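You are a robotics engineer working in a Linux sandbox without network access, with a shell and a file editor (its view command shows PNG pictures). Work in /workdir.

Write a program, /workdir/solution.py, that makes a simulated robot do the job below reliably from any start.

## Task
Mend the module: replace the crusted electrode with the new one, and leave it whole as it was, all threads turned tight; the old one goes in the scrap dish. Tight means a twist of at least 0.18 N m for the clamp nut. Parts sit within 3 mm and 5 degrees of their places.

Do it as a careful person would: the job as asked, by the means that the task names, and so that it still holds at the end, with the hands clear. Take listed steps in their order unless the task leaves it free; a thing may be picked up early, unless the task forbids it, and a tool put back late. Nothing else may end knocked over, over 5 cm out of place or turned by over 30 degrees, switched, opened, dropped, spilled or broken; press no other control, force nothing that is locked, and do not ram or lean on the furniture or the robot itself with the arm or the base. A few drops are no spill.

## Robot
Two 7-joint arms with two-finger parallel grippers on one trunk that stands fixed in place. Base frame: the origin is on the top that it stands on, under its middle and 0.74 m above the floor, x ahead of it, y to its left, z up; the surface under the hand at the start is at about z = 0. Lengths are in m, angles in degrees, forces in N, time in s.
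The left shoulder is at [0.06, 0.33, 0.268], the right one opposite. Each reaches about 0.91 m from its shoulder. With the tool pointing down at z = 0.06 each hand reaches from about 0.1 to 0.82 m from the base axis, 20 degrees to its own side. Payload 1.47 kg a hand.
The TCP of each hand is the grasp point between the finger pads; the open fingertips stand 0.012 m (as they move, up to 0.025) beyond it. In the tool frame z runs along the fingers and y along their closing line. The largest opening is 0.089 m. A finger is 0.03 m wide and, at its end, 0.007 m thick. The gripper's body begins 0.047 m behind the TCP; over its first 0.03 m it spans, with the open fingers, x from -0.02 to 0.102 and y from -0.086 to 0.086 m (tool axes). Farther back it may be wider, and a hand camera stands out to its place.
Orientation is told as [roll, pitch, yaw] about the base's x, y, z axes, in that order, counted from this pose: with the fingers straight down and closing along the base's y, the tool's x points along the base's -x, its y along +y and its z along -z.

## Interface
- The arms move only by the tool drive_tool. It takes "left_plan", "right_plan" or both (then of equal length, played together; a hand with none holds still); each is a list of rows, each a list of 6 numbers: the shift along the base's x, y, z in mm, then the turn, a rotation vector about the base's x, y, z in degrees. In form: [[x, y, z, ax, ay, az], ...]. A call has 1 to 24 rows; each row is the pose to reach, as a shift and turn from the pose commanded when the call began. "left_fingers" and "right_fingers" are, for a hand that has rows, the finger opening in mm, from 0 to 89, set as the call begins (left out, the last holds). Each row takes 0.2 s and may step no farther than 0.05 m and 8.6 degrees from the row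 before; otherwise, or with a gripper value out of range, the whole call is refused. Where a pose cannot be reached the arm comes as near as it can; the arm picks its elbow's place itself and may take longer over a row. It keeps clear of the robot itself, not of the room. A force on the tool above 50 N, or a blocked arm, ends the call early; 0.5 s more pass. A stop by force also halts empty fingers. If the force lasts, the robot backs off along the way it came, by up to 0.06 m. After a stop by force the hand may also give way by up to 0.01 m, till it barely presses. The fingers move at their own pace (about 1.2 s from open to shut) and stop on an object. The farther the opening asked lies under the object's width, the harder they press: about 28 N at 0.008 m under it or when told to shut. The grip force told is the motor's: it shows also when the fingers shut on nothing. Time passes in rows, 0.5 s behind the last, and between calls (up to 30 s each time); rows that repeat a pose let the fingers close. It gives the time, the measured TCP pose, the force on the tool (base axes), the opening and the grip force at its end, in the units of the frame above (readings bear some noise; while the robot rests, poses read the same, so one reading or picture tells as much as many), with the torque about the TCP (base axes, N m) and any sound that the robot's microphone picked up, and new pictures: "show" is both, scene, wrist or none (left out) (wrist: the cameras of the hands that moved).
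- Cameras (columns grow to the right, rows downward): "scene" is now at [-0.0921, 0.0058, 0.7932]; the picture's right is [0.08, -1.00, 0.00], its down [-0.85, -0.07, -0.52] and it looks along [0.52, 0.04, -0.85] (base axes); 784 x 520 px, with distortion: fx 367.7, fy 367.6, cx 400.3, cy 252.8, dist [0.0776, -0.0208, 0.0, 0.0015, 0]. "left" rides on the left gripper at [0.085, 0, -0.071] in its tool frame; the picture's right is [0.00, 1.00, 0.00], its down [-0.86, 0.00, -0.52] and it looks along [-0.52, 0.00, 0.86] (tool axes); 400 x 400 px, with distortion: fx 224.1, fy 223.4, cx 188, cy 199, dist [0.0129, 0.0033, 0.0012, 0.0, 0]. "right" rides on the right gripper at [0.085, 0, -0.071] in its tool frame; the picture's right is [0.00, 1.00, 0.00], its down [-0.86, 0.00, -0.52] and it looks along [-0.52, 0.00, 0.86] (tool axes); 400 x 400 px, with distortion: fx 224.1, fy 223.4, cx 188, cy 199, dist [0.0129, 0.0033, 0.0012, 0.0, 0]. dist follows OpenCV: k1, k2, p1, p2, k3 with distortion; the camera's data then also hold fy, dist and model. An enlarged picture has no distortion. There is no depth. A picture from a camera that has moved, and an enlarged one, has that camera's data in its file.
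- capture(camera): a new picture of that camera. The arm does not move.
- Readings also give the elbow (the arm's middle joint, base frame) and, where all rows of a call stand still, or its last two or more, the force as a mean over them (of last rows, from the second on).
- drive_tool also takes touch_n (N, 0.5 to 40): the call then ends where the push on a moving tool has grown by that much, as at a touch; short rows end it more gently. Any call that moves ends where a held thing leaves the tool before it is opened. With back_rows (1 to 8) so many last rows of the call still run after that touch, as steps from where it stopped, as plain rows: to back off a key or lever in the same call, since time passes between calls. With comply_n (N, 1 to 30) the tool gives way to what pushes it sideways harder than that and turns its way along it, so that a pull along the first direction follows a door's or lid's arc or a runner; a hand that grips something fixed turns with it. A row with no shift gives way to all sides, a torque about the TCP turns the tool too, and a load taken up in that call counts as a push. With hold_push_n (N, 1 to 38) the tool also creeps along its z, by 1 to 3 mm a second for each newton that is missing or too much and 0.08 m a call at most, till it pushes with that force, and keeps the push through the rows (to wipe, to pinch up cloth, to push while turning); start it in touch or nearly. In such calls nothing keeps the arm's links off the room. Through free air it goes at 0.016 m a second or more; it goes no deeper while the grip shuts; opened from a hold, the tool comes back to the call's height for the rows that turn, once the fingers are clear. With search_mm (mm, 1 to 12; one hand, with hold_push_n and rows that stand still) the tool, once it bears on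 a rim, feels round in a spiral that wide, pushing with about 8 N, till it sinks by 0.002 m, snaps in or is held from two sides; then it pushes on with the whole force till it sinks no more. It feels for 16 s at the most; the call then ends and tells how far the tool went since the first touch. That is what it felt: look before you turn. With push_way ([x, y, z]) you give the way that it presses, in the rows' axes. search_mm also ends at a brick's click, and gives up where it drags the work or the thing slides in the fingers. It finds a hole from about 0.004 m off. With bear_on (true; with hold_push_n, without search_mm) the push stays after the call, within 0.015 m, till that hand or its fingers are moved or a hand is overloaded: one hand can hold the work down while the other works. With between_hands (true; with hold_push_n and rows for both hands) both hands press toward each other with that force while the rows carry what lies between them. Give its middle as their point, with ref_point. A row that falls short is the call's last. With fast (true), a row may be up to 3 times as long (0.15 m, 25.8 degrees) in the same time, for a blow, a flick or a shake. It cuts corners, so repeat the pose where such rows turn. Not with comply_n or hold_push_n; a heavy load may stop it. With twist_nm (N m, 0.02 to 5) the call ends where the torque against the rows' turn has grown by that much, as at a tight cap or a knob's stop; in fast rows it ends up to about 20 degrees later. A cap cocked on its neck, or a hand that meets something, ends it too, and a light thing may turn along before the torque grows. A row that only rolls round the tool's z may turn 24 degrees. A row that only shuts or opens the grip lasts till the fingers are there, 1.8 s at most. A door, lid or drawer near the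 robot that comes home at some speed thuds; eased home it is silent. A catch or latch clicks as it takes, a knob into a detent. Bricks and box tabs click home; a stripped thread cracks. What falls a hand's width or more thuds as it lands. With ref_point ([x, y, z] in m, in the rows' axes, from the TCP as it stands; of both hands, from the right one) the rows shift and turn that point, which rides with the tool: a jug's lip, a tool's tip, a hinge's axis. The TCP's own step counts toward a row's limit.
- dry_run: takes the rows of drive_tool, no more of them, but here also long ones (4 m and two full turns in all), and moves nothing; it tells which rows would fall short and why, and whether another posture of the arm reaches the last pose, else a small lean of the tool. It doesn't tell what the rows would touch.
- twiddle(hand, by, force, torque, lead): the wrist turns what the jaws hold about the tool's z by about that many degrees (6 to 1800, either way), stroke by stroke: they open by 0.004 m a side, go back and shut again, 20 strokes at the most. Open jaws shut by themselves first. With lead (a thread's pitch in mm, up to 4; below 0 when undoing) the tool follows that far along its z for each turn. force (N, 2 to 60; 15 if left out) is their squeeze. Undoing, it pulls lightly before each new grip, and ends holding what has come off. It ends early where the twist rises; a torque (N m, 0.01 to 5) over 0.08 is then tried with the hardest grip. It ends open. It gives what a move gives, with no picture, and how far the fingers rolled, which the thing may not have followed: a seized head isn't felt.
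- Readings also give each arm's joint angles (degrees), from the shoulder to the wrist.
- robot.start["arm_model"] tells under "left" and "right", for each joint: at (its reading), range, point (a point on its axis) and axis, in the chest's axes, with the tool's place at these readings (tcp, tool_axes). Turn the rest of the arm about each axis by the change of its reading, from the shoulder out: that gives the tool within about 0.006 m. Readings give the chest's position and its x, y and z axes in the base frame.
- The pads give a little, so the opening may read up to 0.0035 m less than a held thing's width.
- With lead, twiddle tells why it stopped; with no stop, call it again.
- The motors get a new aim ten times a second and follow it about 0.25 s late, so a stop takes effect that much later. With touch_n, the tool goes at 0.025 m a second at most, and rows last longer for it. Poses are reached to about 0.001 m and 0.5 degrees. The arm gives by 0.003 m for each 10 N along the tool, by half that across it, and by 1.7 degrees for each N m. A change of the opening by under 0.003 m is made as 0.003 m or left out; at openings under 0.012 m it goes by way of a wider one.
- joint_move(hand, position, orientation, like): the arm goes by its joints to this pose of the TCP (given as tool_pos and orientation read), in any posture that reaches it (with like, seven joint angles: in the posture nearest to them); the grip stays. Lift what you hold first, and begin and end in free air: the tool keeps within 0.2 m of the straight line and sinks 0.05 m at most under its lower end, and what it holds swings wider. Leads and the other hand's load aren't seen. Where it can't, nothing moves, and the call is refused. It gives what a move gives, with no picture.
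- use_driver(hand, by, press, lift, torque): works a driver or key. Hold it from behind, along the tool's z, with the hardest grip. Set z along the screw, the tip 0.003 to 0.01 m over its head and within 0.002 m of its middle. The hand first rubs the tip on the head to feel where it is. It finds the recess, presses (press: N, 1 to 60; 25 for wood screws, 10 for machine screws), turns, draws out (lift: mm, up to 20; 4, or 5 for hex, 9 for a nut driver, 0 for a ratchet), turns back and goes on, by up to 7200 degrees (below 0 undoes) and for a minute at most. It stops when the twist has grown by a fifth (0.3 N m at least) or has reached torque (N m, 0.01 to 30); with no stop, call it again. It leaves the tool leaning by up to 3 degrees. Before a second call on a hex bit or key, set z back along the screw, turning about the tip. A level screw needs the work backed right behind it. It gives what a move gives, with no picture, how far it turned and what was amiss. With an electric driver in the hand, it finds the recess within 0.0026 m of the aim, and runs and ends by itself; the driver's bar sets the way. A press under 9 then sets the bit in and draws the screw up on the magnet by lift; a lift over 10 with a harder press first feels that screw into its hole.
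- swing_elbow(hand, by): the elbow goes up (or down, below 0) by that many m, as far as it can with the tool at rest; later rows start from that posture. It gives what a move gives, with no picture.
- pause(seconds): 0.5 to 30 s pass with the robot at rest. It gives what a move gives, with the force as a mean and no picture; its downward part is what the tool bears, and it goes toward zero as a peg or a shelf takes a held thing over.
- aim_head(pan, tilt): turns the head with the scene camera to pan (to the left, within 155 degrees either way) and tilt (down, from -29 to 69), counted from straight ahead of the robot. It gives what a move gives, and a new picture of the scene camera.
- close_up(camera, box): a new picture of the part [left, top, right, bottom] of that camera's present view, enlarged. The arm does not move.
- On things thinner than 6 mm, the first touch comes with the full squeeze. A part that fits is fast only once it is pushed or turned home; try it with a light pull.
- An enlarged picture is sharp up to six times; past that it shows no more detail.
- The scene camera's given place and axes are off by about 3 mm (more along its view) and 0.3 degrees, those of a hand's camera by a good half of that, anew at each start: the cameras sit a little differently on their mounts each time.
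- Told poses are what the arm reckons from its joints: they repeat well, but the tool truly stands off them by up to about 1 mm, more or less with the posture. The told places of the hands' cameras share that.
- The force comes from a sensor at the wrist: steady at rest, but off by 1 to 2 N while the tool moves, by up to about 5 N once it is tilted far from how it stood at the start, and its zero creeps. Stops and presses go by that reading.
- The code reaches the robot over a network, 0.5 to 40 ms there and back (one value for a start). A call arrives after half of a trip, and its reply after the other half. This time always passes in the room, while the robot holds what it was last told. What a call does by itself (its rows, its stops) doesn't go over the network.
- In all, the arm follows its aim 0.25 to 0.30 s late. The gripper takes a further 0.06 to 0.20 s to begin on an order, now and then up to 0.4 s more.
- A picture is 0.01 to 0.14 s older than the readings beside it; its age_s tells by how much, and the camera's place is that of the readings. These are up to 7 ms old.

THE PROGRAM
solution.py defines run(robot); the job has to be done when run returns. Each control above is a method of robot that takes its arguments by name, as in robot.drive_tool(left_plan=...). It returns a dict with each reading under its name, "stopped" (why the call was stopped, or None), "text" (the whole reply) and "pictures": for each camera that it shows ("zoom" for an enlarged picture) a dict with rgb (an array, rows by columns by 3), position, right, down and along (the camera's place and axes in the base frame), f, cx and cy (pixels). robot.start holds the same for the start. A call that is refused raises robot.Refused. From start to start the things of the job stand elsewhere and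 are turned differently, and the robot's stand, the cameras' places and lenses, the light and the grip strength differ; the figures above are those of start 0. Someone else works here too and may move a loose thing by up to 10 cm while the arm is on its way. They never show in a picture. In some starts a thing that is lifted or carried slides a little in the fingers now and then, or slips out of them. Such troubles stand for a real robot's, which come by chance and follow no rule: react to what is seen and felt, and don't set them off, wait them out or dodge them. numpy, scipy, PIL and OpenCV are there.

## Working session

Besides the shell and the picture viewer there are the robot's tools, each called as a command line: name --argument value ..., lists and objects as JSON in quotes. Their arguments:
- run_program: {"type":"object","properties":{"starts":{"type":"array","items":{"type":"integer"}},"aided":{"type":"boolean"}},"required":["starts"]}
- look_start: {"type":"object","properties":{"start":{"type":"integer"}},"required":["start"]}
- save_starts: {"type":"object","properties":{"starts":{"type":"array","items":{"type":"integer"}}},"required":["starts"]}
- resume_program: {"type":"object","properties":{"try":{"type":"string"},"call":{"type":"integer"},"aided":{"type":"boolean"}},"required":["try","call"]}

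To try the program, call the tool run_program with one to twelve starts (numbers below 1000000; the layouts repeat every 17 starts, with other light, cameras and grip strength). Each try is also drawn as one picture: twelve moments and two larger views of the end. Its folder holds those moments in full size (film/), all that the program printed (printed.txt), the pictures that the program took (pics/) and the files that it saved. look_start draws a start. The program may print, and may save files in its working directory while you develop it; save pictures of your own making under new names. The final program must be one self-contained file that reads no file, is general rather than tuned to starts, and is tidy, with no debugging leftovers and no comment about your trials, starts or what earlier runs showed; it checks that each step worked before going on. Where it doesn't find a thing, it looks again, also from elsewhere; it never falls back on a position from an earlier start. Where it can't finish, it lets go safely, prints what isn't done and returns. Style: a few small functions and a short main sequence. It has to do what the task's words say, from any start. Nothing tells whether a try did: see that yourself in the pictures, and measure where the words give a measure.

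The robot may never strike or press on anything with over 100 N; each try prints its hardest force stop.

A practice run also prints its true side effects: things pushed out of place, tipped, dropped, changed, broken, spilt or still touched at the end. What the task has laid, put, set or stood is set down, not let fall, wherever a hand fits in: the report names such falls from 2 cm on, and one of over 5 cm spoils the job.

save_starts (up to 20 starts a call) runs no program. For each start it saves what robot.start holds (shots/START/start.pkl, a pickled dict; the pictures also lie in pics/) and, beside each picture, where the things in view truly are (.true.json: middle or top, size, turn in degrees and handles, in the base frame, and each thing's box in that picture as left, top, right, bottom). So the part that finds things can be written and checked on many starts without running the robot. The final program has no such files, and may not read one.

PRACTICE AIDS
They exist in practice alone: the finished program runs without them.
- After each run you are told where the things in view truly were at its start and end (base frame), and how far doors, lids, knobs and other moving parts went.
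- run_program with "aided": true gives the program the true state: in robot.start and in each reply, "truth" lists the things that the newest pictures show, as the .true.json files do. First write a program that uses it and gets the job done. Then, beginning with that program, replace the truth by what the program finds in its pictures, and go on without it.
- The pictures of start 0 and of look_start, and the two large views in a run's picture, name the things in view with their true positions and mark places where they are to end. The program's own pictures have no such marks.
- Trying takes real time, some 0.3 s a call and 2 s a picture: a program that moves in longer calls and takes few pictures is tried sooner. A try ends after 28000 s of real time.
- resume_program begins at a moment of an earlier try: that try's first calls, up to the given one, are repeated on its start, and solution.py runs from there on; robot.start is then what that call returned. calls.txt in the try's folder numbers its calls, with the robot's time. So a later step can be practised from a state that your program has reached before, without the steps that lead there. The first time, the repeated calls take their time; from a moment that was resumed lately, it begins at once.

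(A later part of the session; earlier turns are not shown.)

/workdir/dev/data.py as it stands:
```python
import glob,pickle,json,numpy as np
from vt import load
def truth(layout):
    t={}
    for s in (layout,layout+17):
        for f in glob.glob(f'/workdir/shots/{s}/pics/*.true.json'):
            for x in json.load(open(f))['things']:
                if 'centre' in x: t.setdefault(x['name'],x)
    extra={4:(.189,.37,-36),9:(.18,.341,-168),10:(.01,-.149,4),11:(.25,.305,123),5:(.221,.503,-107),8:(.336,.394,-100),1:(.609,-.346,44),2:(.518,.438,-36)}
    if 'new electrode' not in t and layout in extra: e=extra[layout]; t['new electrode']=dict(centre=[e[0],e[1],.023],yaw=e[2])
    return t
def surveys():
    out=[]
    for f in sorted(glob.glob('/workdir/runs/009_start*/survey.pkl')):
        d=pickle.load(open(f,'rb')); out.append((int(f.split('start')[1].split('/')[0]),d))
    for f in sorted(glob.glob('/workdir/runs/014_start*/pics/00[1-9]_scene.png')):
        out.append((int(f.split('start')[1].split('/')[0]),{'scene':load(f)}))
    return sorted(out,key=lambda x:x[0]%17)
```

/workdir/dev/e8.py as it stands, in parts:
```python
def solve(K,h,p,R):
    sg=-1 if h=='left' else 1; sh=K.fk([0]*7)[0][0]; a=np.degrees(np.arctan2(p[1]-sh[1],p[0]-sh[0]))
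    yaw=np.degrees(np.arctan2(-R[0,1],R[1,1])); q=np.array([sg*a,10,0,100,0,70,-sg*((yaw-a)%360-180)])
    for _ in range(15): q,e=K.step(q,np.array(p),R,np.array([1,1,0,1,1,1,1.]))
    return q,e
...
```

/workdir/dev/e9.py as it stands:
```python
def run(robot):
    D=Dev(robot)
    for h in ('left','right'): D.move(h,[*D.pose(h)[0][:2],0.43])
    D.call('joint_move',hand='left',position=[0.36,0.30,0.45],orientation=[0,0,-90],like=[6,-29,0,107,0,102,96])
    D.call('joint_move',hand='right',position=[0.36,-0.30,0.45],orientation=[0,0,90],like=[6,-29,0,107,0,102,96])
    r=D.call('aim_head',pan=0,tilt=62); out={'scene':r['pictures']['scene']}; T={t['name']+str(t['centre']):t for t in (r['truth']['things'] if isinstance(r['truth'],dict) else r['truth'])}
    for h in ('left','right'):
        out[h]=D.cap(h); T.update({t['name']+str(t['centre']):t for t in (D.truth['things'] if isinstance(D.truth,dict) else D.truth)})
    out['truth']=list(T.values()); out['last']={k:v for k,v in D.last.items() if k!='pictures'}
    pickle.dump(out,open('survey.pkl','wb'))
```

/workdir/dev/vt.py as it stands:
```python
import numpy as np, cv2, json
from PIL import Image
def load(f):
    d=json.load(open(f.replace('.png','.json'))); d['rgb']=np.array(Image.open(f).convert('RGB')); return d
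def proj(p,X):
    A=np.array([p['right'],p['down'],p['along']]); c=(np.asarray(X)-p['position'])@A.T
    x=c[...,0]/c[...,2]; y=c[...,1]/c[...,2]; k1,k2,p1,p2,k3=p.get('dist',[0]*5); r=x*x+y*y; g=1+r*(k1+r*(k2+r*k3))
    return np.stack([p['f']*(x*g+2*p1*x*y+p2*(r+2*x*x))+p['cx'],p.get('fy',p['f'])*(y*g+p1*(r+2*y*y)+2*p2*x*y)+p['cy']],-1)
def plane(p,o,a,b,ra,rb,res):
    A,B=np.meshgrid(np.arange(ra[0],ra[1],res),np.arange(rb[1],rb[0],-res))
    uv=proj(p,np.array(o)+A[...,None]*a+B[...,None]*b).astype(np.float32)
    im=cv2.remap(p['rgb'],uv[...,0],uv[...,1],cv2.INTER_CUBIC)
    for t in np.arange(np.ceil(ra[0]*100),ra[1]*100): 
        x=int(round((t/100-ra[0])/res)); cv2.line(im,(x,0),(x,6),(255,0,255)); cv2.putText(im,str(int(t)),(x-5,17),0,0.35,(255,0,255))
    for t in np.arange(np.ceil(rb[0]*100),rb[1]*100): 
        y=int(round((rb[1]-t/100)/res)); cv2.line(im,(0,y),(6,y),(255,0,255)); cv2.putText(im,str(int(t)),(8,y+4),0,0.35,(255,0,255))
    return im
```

View /tmp/m.png

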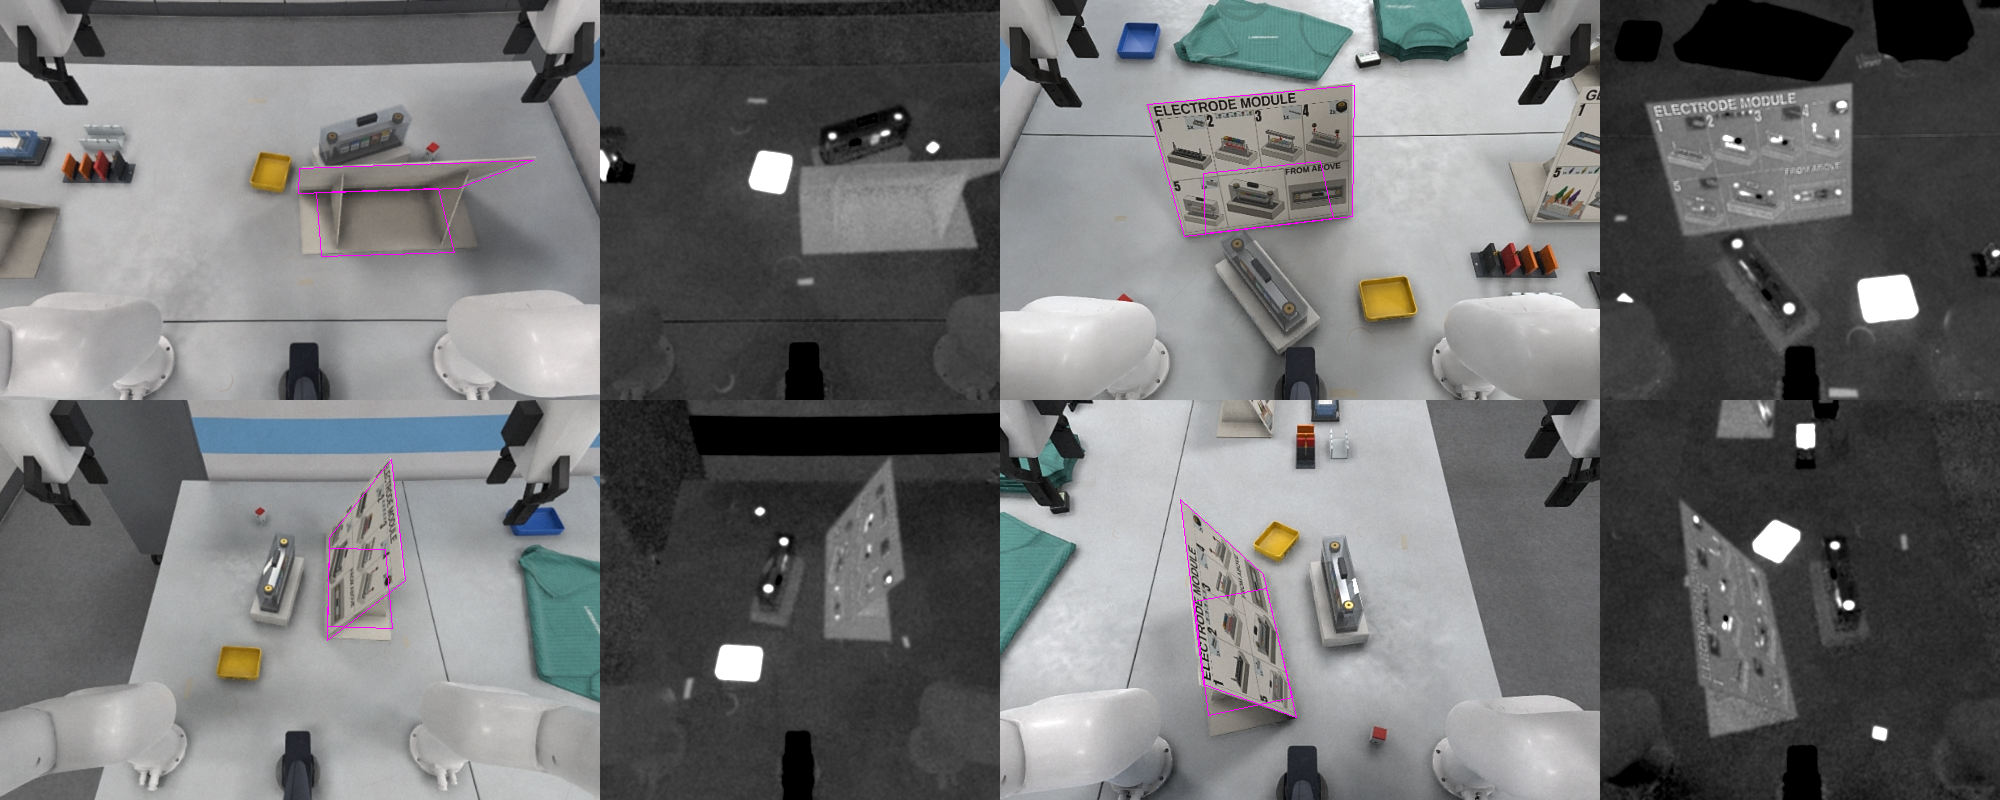

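```bash
cd /workdir; cat > src/a_base.py <<'E'
"""Mend the electrode module: open it, swap the crusted electrode for the new one, close it again.

Lengths are in metres and angles in degrees. A pose is a 4 x 4 matrix in the base frame; a part's
own frame has its origin under its middle and its x axis along its length.
"""
from dataclasses import dataclass

import cv2
import numpy as np
from scipy import ndimage, optimize
from scipy.spatial.distance import cdist
from scipy.spatial.transform import Rotation


class Setback(Exception):
    """A step did not work."""


# ---------------------------------------------------------------- geometry

DOWN = np.diag([-1.0, 1.0, -1.0, 1.0])  # the tool with its fingers straight down


def frame(position, rotation):
    pose = np.eye(4)
    pose[:3, :3], pose[:3, 3] = rotation, position
    return pose


def at(x=0.0, y=0.0, z=0.0, yaw=0.0, pitch=0.0):
    return frame([x, y, z], Rotation.from_euler("ZY", [yaw, pitch], degrees=True).as_matrix())


def nudge(step):
    """The pose for a shift and a rotation vector (radians)."""
    return frame(step[:3], Rotation.from_rotvec(step[3:]).as_matrix())


def apply(pose, points):
    return np.asarray(points) @ pose[:3, :3].T + pose[:3, 3]


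def yaw_of(pose):
    return np.degrees(np.arctan2(-pose[0, 1], pose[1, 1]))


def wrap(angle, period=360):
    return (angle + period / 2) % period - period / 2


def apart(one, other):
    """The level distance between two poses."""
    return np.linalg.norm(one[:2, 3] - other[:2, 3])


def difference(start, goal):
    """The shift (m) and the rotation vector (degrees) from one pose to another, in base axes."""
    turn = Rotation.from_matrix(goal[:3, :3] @ start[:3, :3].T).as_rotvec(degrees=True)
    return np.r_[goal[:3, 3] - start[:3, 3], turn]


def box(length, width, bottom, top, x=0.0):
    return np.array([[x + a * length / 2, b * width / 2, z]
                     for a in (-1, 1) for b in (-1, 1) for z in (bottom, top)])


def disc(diameter, z, x=0.0):
    angle = np.linspace(0, 2 * np.pi, 24, endpoint=False)
    return np.c_[x + diameter / 2 * np.cos(angle), diameter / 2 * np.sin(angle), np.full(24, z)]


def balls(corners, radius=0.008):
    """Balls (rows of x, y, z, radius) that fill the box around some corners."""
    low, high = corners.min(0), corners.max(0)
    inset = np.minimum(radius * 0.7, (high - low) / 2)
    ticks = [np.linspace(a, b, int((b - a) / (2.4 * radius) + 1.9)) for a, b in zip(low + inset, high - inset)]
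    points = np.stack(np.meshgrid(*ticks), -1).reshape(-1, 3)
    return np.c_[points, np.full(len(points), radius)]


def moved(pose, shape):
    return np.c_[apply(pose, shape[:, :3]), shape[:, 3]]


# ---------------------------------------------------------------- parts

# A cue weighs red, green and blue so that a part stands out from what is around it.
DARK, YELLOW, RED = (-1 / 3, -1 / 3, -1 / 3), (0.25, 0.75, -1), (1, -1.5, 0.5)
GREEN, BLUE, ANY_EDGE = (-1, 1, 0), (-1, 0, 1), None

PITCH = 0.001  # of the studs' thread
THREAD = 0.006  # how far a nut rises before it is free
TIGHT = 0.29  # N m, well over the 0.18 asked for


@dataclass(eq=False)
class Part:
    name: str
    shape: np.ndarray  # balls that fill it
    marks: list  # what a camera sees of it: (corners of a convex solid, cue)
    width: float = 0.0  # between the fingers
    grip_z: float = 0.0  # height of the TCP over its foot when it is held
    seat: np.ndarray = None  # its place in the module's frame
    pose: np.ndarray = None
    seated: bool = False
    round: bool = False

    @property
    def height(self):
        return (self.shape[:, 2] + 0.7 * self.shape[:, 3]).max()


def make_module():
    shape = np.r_[balls(box(0.24, 0.11, 0, 0.045)), balls(box(0.19, 0.04, 0.045, 0.122))]
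    return Part("module", shape, [(box(0.214, 0.0498, 0.045, 0.051), DARK)])


def make_cover():
    handle = (box(0.046, 0.0135, 0.096, 0.11), DARK)
    return Part("cover", balls(box(0.22, 0.056, 0, 0.11)), [handle], 0.014, 0.121, at(z=0.045), seated=True)


def make_nut(x):
    return Part("nut", balls(disc(0.028, 0.008)), [(disc(0.0182, 0.016), YELLOW)], 0.0276, 0.028,
                at(x, z=0.111), seated=True, round=True)


def make_bar():
    holes = [(disc(0.0072, 0.012, x), DARK) for x in (-0.088, 0.088)]
    return Part("bar", balls(box(0.2, 0.02, 0, 0.012)), holes + [(box(0.2, 0.02, 0.012, 0.012), ANY_EDGE)],
                0.02, 0.0275, at(z=0.099), seated=True)


def make_electrode(name, cue, x, seated=True):
    return Part(name, balls(box(0.022, 0.026, 0, 0.046)), [(box(0.0221, 0.026, 0.04, 0.046), cue)],
                0.026, 0.051, at(x, z=0.053), seated=seated)


def make_dish():
    corners = box(0.11, 0.09, 0, 0.025)
    return Part("dish", balls(corners), [(corners, YELLOW)])


LEAFLET_FOOT = np.array([[-0.21, -0.096, 0], [0.21, -0.096, 0], [0.21, 0.096, 0], [-0.21, 0.096, 0]])
LEAFLET_SHEET = np.array([[-0.21, -0.096, 0], [0.21, -0.096, 0], [0.21, 0.05, 0.265], [-0.21, 0.05, 0.265]])


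def make_leaflet(pose):
    shape = balls(np.r_[LEAFLET_FOOT, LEAFLET_SHEET], 0.012)
    y, z = shape[:, 1], shape[:, 2]
    return Part("leaflet", shape[(y > -0.096 + 0.55 * z) & (y < 0.1 - 0.17 * z)], [], pose=pose)


E
cat > src/b_vision.py <<'E'
# ---------------------------------------------------------------- vision

ON_BENCH = np.array([0.01, 0.01, 0, 0, 0, 0.2])  # how far a fit may shift (m) and turn (radians) a part
IN_HAND = np.array([0.005, 0.001, 0.002, 0.005, 0.03, 0.02])
MOUNT = np.array([0.002, 0.002, 0.002, 0.004, 0.004, 0.004])


class View:
    """A picture, with its colours relative to the bench, and the camera that took it."""

    def __init__(self, picture, correction=np.eye(4)):
        axes = np.array([picture["right"], picture["down"], picture["along"]]).T
        self.camera = frame(picture["position"], Rotation.from_matrix(axes).as_matrix()) @ correction
        self.focal = np.array([picture["f"], picture.get("fy", picture["f"])])
        self.centre = np.array([picture["cx"], picture["cy"]])
        self.distortion = picture.get("dist", np.zeros(5))
        rgb = picture["rgb"].astype(np.float32)
        grey = rgb.mean(2)
        low, high = np.percentile(grey, [45, 90])
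        self.rgb = rgb / np.median(rgb[(grey >= low) & (grey <= high)], axis=0)

    def local(self, points):
        return (points - self.camera[:3, 3]) @ self.camera[:3, :3]

    def pixels(self, local):
        k1, k2, p1, p2, k3 = self.distortion
        ray, skew = local[..., :2] / np.maximum(local[..., 2:], 1e-3), np.array([p2, p1])
        r2 = np.minimum((ray * ray).sum(-1, keepdims=True), 2.5)
        ray = ray * (1 + r2 * (k1 + r2 * (k2 + r2 * k3)) + 2 * (ray @ skew)[..., None]) + r2 * skew
        return ray * self.focal + self.centre

    def project(self, points):
        return self.pixels(self.local(points))

    def sample(self, pixels, image=None):
        """The picture's (or a like image's) values at some pixels; NaN outside it."""
        pixels = pixels.astype(np.float32)
        return cv2.remap(self.rgb if image is None else image, pixels[..., 0], pixels[..., 1],
                         cv2.INTER_LINEAR, borderValue=(np.nan,) * 3)


def outline(view, pose, corners, count=48):
    """Points along a convex solid's silhouette, their pixels and the outward normals there."""
    order = cv2.convexHull(view.project(apply(pose, corners)).astype(np.float32), returnPoints=False)[:, 0]
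    starts, sides = corners[order], corners[np.roll(order, -1)] - corners[order]
    lengths = np.linalg.norm(sides, axis=1) + 1e-9
    run = (np.arange(count) + 0.5) / count * lengths.sum()
    side = np.searchsorted(np.cumsum(lengths), run)
    along = (sides / lengths[:, None])[side]
    points = starts[side] + along * (run - (np.cumsum(lengths) - lengths)[side])[:, None]
    pixels = view.project(apply(pose, points))
    tangent = view.project(apply(pose, points + 1e-3 * along)) - pixels
    return points, pixels, tangent[:, ::-1] * [1, -1] / (np.linalg.norm(tangent, axis=1)[:, None] + 1e-9)


def edges(view, pixels, normals, span, cue):
    """How far along each normal the cue's edge lies (pixels), and how clear it is (0 to 1)."""
    ticks = np.linspace(-1, 1, 33)
    offsets, half = ticks * span[:, None], np.maximum(span[:, None] / 6, 0.7)
    inner, outer = (view.sample(pixels[:, None] + (offsets + side)[..., None] * normals[:, None])
                    for side in (-half, half))
    step = np.nan_to_num(np.abs(inner - outer).mean(-1) if cue is None else (inner - outer) @ cue)
    best = np.argmax(step * (1 - 0.3 * ticks ** 2), axis=1)[:, None]
    peak = np.take_along_axis(step, best, 1)
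    weight = np.maximum(step - 0.6 * peak, 0) * (np.abs(np.arange(33) - best) <= 8)
    return (weight * offsets).sum(1) / (weight.sum(1) + 1e-9), np.clip(peak[:, 0] / 0.06 - 0.3, 0, 1)


def fit(views, marks, guess, freedom=ON_BENCH, mount=np.zeros(6), spans=(5, 4, 3, 2, 1, 0.6, 0.6)):
    """Pull the marks' silhouettes onto the edges in the views, searching within narrowing spans (mm).

    Gives the pose, the share of each mark's outline that was found, and the camera's correction.
    """
    stiffness, shift = np.maximum(np.r_[freedom, mount], 1e-7) ** -2, np.zeros(12)
    for span in spans:
        pose, tilt = guess @ nudge(shift[:6]), np.linalg.inv(nudge(shift[6:]))
        normal, rhs, found = np.diag(stiffness), -stiffness * shift, []
        for view in views:
            for corners, cue in marks:
                points, _, normals = outline(view, pose, corners)
                local = apply(tilt, view.local(apply(pose, points)))
                pixels, per_mm = view.pixels(local), view.focal[0] * 1e-3 / np.maximum(local[:, 2], 0.02)
                reach = np.maximum(span * per_mm, 1.5)
                error, clear = edges(view, pixels, normals, reach, cue)
                pull = np.stack([((view.pixels(local + 1e-5 * axis) - pixels) * normals).sum(1)
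                                 for axis in np.eye(3)], 1) * 1e5
                own = pull @ view.camera[:3, :3].T @ pose[:3, :3]
                slope = np.c_[own, np.cross(points, own), -pull, np.cross(pull, local)]
                weight = clear / (1 + (error / reach * (1.5 if span > 2 else 3)) ** 2)
                normal, rhs = normal + slope.T @ (slope * weight[:, None]), rhs + slope.T @ (weight * error)
                found.append((clear * (np.abs(error) < np.maximum(0.7, 0.5 * per_mm))).mean())
        shift = shift + np.linalg.solve(normal, rhs)
    return guess @ nudge(shift[:6]), np.reshape(found, (len(views), -1)).mean(0), nudge(shift[6:])


def level_grid(centre, radius, cell, z=0.0):
    ticks = np.arange(-radius, radius, cell)
    return np.stack(np.meshgrid(centre[0] + ticks, centre[1] + ticks, [z], indexing="ij"), -1)[:, :, 0]


def guesses(view, marks, centre, radius, z=0.0, count=5):
    """The poses near a point, upright at height z, at which the marks' colours match best."""
    marks = [(corners, cue) for corners, cue in marks if cue is not None]
    size = max(np.linalg.norm(corners[:, :2], axis=1).max() for corners, _ in marks)
    cell = max(0.002, (radius + size) / 230)
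    half, grid = int(size / cell) + 3, level_grid(centre, radius + size, cell, z)
    layers = []
    for corners, cue in marks:
        rgb = view.sample(view.project(grid + [0, 0, corners[:, 2].max()]))
        image = np.nan_to_num(np.minimum(rgb, 1) @ cue + 1 if cue == DARK else
                              np.clip(rgb @ cue / (rgb.mean(-1) + 0.15), 0, 1)).astype(np.float32)
        layers.append(image - cv2.GaussianBlur(image, (0, 0), 0.006 / cell))
    best, best_yaw = np.zeros(grid.shape[:2]), np.zeros(grid.shape[:2])
    for yaw in np.arange(0, 360, np.degrees(2 * cell / size)):
        score = 0
        for (corners, _), layer in zip(marks, layers):
            stencil = np.zeros((2 * half + 1,) * 2, np.float32)
            polygon = np.round((apply(at(yaw=yaw), corners)[:, 1::-1] / cell + half) * 16).astype(np.int32)
            cv2.fillConvexPoly(stencil, cv2.convexHull(polygon), 1, shift=4)
            ideal = (stencil * (stencil - cv2.GaussianBlur(stencil, (0, 0), 0.006 / cell, borderType=0))).sum()
            score = score + np.sqrt(np.maximum(cv2.filter2D(layer, -1, stencil / ideal), 0))
        best, best_yaw = np.maximum(best, score), np.where(score > best, yaw, best_yaw)
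    best[np.linalg.norm(grid[..., :2] - centre[:2], axis=-1) > radius] = 0
    peaks = np.argwhere((best == ndimage.maximum_filter(best, int(0.03 / cell))) & (best > 0.25 * len(marks)))
    peaks = sorted(map(tuple, peaks), key=lambda peak: -best[peak])[:count]
    return [at(*grid[peak], best_yaw[peak]) for peak in peaks]


def find(view, marks, centre, radius, z=0.0):
    """Where the marks may be near a point: (share of the outline found, pose), best first."""
    fits = [fit([view], marks, guess) for guess in guesses(view, marks, centre, radius, z)]
    return sorted(((found.mean(), pose) for pose, found, _ in fits), key=lambda hit: -hit[0])


def find_leaflet(view, near):
    """The pose at which the leaflet's stand covers the beige area near a point best; None if none does."""
    rgb = cv2.blur(view.rgb, (5, 5))
    beige = np.where(rgb @ YELLOW / (rgb.mean(2) + 0.1) > 0.045, 1, -1)[::4, ::4]

    def misfit(x):
        pose, area = at(x[0], x[1], yaw=x[2]), np.zeros(beige.shape, np.uint8)
        for face in (LEAFLET_FOOT, LEAFLET_SHEET):
            cv2.fillConvexPoly(area, np.round(view.project(apply(pose, face)) * 4).astype(np.int32), 1, shift=4)
        return -beige[area > 0].sum() if np.linalg.norm(x[:2] - near[:2]) < 0.55 else 0

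    starts = sorted((np.array([*point[:2], yaw]) for point in level_grid(near, 0.48, 0.06).reshape(-1, 3)
                     for yaw in range(0, 360, 20)), key=misfit)
    fits = [optimize.minimize(misfit, x, method="Nelder-Mead",
                              options={"initial_simplex": x + np.eye(4, 3) * [0.04, 0.04, 12]})
            for x in starts[:12]]
    best = min(fits, key=lambda result: result.fun)
    return at(best.x[0], best.x[1], yaw=best.x[2]) if best.fun < -150 else None


class BenchMap:
    """From the scene picture: how much bare bench there is around a point, and how far a wall is."""

    CELL, RADIUS, CENTRE = 0.005, 0.9, np.array([0.35, 0.0])

    def __init__(self, view, known, on_bench):
        """known: balls around what hides the bench; on_bench: poses of things that stand on it."""
        grid = level_grid(self.CENTRE, self.RADIUS, self.CELL)
        pixels, shadow = view.project(grid), np.zeros(view.rgb.shape[:2], np.float32)
        for centre, radius, depth in zip(view.project(known[:, :3]), known[:, 3], view.local(known[:, :3])[:, 2]):
            if depth > 0.05:
                cv2.circle(shadow, centre.astype(int), int(1.3 * radius * view.focal[0] / depth) + 2, 1, -1)
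        seen = view.sample(pixels, shadow) == 0
        rgb = np.nan_to_num(view.sample(pixels, cv2.GaussianBlur(view.rgb, (0, 0), 1.2)))
        grey = rgb.mean(2) + 0.05
        plain = ndimage.morphological_gradient(np.log(grey), 3) < 0.09
        plain &= seen & (np.ptp(rgb, axis=2) / grey < 0.12)
        regions, _ = ndimage.label(ndimage.binary_opening(plain, iterations=3))
        close = np.any([np.linalg.norm(grid - pose[:3, 3], axis=2) < 0.12 for pose in on_bench], axis=0)
        level = np.median(grey[close & plain])
        bench = np.isin(regions, [region for region in np.unique(regions[close])
                                  if region and np.median(grey[close & (regions == region)]) > 0.7 * level])
        top = np.zeros(bench.shape, np.uint8)
        cv2.fillConvexPoly(top, cv2.convexHull(np.argwhere(bench)[:, ::-1].astype(np.int32)), 1)
        wall = ndimage.binary_opening(seen & (top == 0) & (rgb.max(2) > 0.8 * level), iterations=3)
        self.bench, self.wall, self.rgb, self.seen, self.top = bench, wall, rgb, seen, top  # DEV
        self.bare = ndimage.distance_transform_edt(bench) * self.CELL
        self.to_wall = ndimage.distance_transform_edt(np.pad(~wall[1:-1, 1:-1], 1)) * self.CELL

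    def read(self, layer, points):
        cells = ((points[..., :2] - self.CENTRE + self.RADIUS) / self.CELL + 0.5).astype(int)
        return layer[tuple(np.moveaxis(np.clip(cells, 0, len(layer) - 1), -1, 0))]


E
cat > dev/t1.py <<'E'
import sys,time; sys.path.insert(0,'dev')
from data import *
exec(open('src/a_base.py').read()+open('src/b_vision.py').read())
m=make_module(); marks=m.marks+[(apply(p.seat,c),q) for p in (make_cover(),make_nut(-.088),make_nut(.088)) for c,q in p.marks]
D={9:(.226,-.174,-119),11:(.203,-.178,-71)}
def err(T,t,per=180): return '%5.1f %4.1f'%(np.linalg.norm(T[:2,3]-t['centre'][:2])*1000,wrap(yaw_of(T)-t['yaw'],per))
for s,d in surveys():
    t=truth(s%17)
    if s%17 in D: e=D[s%17]; t['scrap dish']=dict(centre=e[:2],yaw=e[2])
    for cam in ('scene','left','right'):
        if cam not in d: continue
        v=View(d[cam]); line=f'{s%17:2d} {cam:5s}'; t0=time.time()
        for name,mk in (('electrode module',marks),('new electrode',make_electrode('n',RED,0).marks),('scrap dish',make_dish().marks)):
            h=find(v,mk,np.array([.35,0]),.68)
            line+=' | '+(('%.2f '%h[0][0]+err(h[0][1],t[name])+(' (%.2f)'%h[1][0] if len(h)>1 else '       ')) if h else 'none'+' '*18)
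        if cam=='scene':
            L=find_leaflet(v,np.array(t['electrode module']['centre'])); line+=' | '+(err(L,t['module leaflet'],360) if L is not None else 'none')
        print(line,'%.1fs'%(time.time()-t0))
E
python3 dev/t1.py
```

```text
 0 scene | 0.79   3.2  0.1 (0.39) | 0.90   3.6 -87.7 (0.49) | 0.77   3.1  1.0        |  13.4 -4.3 4.8s
 1 scene | 0.84  11.4  0.7 (0.39) | 1.00  13.8  8.3 (0.46) | 0.81  10.5  2.5 (0.20) |  13.9  3.5 4.7s
 2 scene | 0.87   3.8 -0.3 (0.20) | 0.80   5.6 -2.5 (0.33) | 0.83   4.8  0.3 (0.22) | none 4.7s
 3 scene | 0.78   7.9 -0.1 (0.36) | 1.00  10.2  2.3 (0.47) | 0.65   7.0  0.3        |   2.5 -1.8 4.8s
 4 scene | 0.87   2.5 -0.2 (0.30) | 0.52   1.3 -0.2 (0.47) | 0.60   4.8  0.9 (0.22) |  11.7  0.3 4.6s
 5 scene | 0.83   2.8 -0.6 (0.41) | 0.85   2.9 -86.0 (0.45) | 0.79   3.4 -0.0        |   6.3 -3.0 4.5s
 6 scene | 0.88   3.9  0.4 (0.23) | 0.96   3.5 -5.6 (0.50) | 0.69   1.3  0.4 (0.22) |  21.9 179.7 4.5s
 6 left  | 0.88   2.2  0.2 (0.42) | 1.00   4.1 -2.6 (0.54) | 0.48   2.5  3.0        4.1s
 6 right | 0.90   1.5  0.3        | 1.00   2.1 87.9        | 0.67   2.0 -1.3        4.0s
 7 scene | 0.86   3.1  0.1 (0.39) | 0.92   5.5 88.6        | 0.75   2.0  0.3        |   4.1 -2.0 4.5s
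 8 scene | 0.93   6.2  0.1 (0.22) | 1.00   7.2 -0.0 (0.37) | 0.79   5.7 -0.9 (0.22) |   8.6 -3.2 4.5s
 9 scene | 0.79   5.2  0.4 (0.17) | 0.48   3.5 -7.4 (0.37) | 0.75   9.7 -0.1 (0.23) |  21.6 179.7 4.6s
10 scene | 0.78   2.2  0.7 (0.37) | 0.98   0.6  1.4 (0.50) | 0.54   1.7  0.8 (0.06) |   5.2  2.4 4.6s
11 scene | 0.85   5.7 -0.3 (0.36) | 1.00   6.4  0.7 (0.53) | 0.73   6.7  1.0 (0.24) | none 4.5s
12 scene | 0.81   2.2 -0.0 (0.24) | 1.00   1.2  2.4 (0.39) | 0.71   4.6  0.5        |   8.2  3.4 4.5s
12 left  | 0.85   3.2 -0.1 (0.47) | 0.81   2.4 84.7        | 0.42   7.3  0.3        4.1s
12 right | 0.70   4.8 -0.5 (0.33) | 1.00   7.7 87.7 (0.43) | 0.73   2.3  0.3        4.1s
12 scene | 0.84   6.1 -0.1 (0.38) | 1.00   5.1  2.6 (0.46) | 0.83  10.2  0.5        |  16.1  5.8 4.5s
13 scene | 0.85  13.8 -0.1 (0.38) | 1.00  17.8  5.9        | 0.75  13.0  0.4        |  17.8 -2.0 4.5s
13 left  | 0.68   0.7  0.1 (0.10) | 1.00   1.5  3.6 (0.55) | 0.79   2.2 -0.3        4.0s
13 right | 0.63   4.4 -1.3 (0.38) | 0.98   7.2 -88.8 (0.55) | 0.73   3.4  1.0 (0.17) 4.0s
14 scene | 0.85   1.9  0.1 (0.41) | 1.00   3.8 90.0 (0.50) | 0.83   0.9  0.1        |  27.6 179.7 4.5s
14 left  | 0.89   3.4  0.2 (0.21) | 0.94   5.4  0.1 (0.66) | 0.67   4.2 -1.8        4.1s
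14 right | 0.85   2.3 -0.1 (0.25) | 0.62   3.8 -13.1 (0.61) | 0.88   5.7  0.9 (0.17) 4.2s
15 scene | 0.94   2.9 -0.3 (0.19) | 1.00   2.0 -3.4 (0.35) | 0.69   4.1 -1.0 (0.23) |   7.2 -3.9 4.8s
15 left  | 0.84   3.2 -0.1 (0.38) | 0.94   4.1  0.8 (0.48) | 0.40   2.1  1.8        4.4s
15 right | 0.81   1.6  0.1 (0.18) | 1.00   3.3 89.9        | 0.73   0.9 -0.1        4.3s
16 scene | 0.82   3.0 -0.1 (0.42) | 0.96   3.7 -0.8 (0.49) | 0.52   3.3  0.5 (0.09) | none 4.8s
16 left  | 0.88   8.7 -0.1 (0.21) | 1.00   9.2 -2.2 (0.37) | 0.65   8.6 -1.3 (0.19) 4.1s
16 right | 0.90   3.4 -0.4 (0.33) | 1.00   3.4 -3.6 (0.52) | 0.35  34.0  2.9 (0.25) 4.2s
```

```bash
cd /workdir; cat > /tmp/d.py <<'E'
import sys,time; sys.path.insert(0,'dev')
from data import *
exec(open('src/a_base.py').read()+open('src/b_vision.py').read())
for s,d in surveys():
    t=truth(s%17); L=t['module leaflet']; T=at(*L['centre'][:2],yaw=L['yaw']); line=f'{s%17:2d}'
    for cam in ('scene','left','right'):
        if cam not in d: continue
        v=View(d[cam]); a=np.zeros(v.rgb.shape[:2],np.uint8)
        for f in (LEAFLET_FOOT,LEAFLET_SHEET): cv2.fillConvexPoly(a,np.round(v.project(apply(T,f))).astype(np.int32),1)
        rgb=cv2.blur(v.rgb,(5,5)); y=rgb@YELLOW/(rgb.mean(2)+.1); ring=(cv2.dilate(a,np.ones((50,50)))>0)&(cv2.dilate(a,np.ones((14,14)))==0)
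        line+=f' {cam} in {np.percentile(y[a>0],[20,50]).round(3)} out {np.percentile(y[ring],[50,80]).round(3)}'
    print(line)
E
python3 /tmp/d.py
```

```text
 0 scene in [0.043 0.05 ] out [-0.007 -0.001]
 1 scene in [0.054 0.066] out [-0.007  0.003]
 2 scene in [0.034 0.041] out [-0.017 -0.011]
 3 scene in [0.047 0.053] out [-0.008 -0.001]
 4 scene in [0.05  0.059] out [-0.008 -0.001]
 5 scene in [0.046 0.051] out [-0.006 -0.   ]
 6 scene in [0.042 0.049] out [-0.011 -0.002] left in [0.024 0.05 ] out [-0.004  0.001] right in [0.053 0.066] out [0.001 0.008]
 7 scene in [0.048 0.056] out [-0.007  0.003]
 8 scene in [0.046 0.052] out [-0.005 -0.   ]
 9 scene in [0.041 0.047] out [-0.009 -0.004]
10 scene in [0.048 0.055] out [-0.002  0.002]
11 scene in [0.038 0.045] out [-0.014 -0.007]
12 scene in [0.047 0.055] out [-0.004  0.002] left in [0.06  0.073] out [0.012 0.021] right in [0.031 0.036] out [-0.021 -0.012]
12 scene in [0.04  0.049] out [-0.009 -0.003]
13 scene in [0.048 0.055] out [-0.004  0.001] left in [-0.007  0.049] out [-0.012 -0.003] right in [0.051 0.062] out [0.001 0.011]
14 scene in [0.037 0.047] out [-0.015 -0.008] left in [0.027 0.054] out [0.002 0.017] right in [0.052 0.059] out [-0.002  0.001]
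15 scene in [0.046 0.053] out [-0.011 -0.002] left in [0.015 0.048] out [-0.007 -0.001] right in [0.056 0.063] out [-0.002  0.006]
16 scene in [0.039 0.045] out [-0.01  -0.006] left in [0.061 0.069] out [0.002 0.011] right in [0.039 0.046] out [-0.009  0.005]
```

```bash
cd /workdir; python3 - <<'E'
s=open('src/b_vision.py').read()
old=s[s.index('    rgb = cv2.blur(view.rgb, (5, 5))'):s.index('    def misfit(x):')]
new='''    rgb = cv2.blur(view.rgb, (3, 3))
    tint = (rgb @ YELLOW / (rgb.mean(2) + 0.1)).astype(np.float32)
    tint -= np.nanpercentile(view.sample(view.project(level_grid(near, 0.3, 0.01)), tint), 35)
    beige = np.clip((tint - 0.032) / 0.02, -1, 1)[::2, ::2]

'''
s=s.replace(old,new).replace("apply(pose, face)) * 4)","apply(pose, face)) * 8)").replace("best.fun < -150","best.fun < -500").replace("starts[:12]","starts[:20]")
s=s.replace('''    fits = [fit([view], marks, guess) for guess in guesses(view, marks, centre, radius, z)]
''','''    fits = [fit([view], marks, guess @ at(yaw=yaw))
            for guess in guesses(view, marks, centre, radius, z) for yaw in (0, 90)]
''')
open('src/b_vision.py','w').write(s)
E
cat > /tmp/d.py <<'E'
import sys,time; sys.path.insert(0,'dev')
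from data import *
exec(open('src/a_base.py').read()+open('src/b_vision.py').read())
for s,d in surveys():
    t=truth(s%17); v=View(d['scene']); t0=time.time(); L=find_leaflet(v,np.array(t['electrode module']['centre'])); t=t['module leaflet']
    print(s%17,'%5.1f %4.1f'%(np.linalg.norm(L[:2,3]-t['centre'][:2])*1000,wrap(yaw_of(L)-t['yaw'])) if L is not None else None,'%.1fs'%(time.time()-t0),end=' | ')
E
python3 /tmp/d.py
```

```text
0   3.6 -0.9 0.8s | 1   9.8  0.7 0.8s | 2   6.1 -1.0 0.8s | 3   3.5  0.2 0.8s | 4   3.2  0.9 0.8s | 5   4.1 -0.5 0.8s | 6   0.4  0.2 0.8s | 7   1.9 -0.8 0.8s | 8   8.7  0.1 0.8s | 9  10.8  0.4 0.8s | 10   2.9  1.3 0.8s | 11  11.8 -0.9 0.8s | 12   6.5  0.6 0.8s | 12  14.0  0.6 0.8s | 13  11.4 -0.1 0.8s | 14   5.2 -0.7 0.8s | 15   2.0 -0.6 0.8s | 16   1.6  0.0 0.8s | 
```

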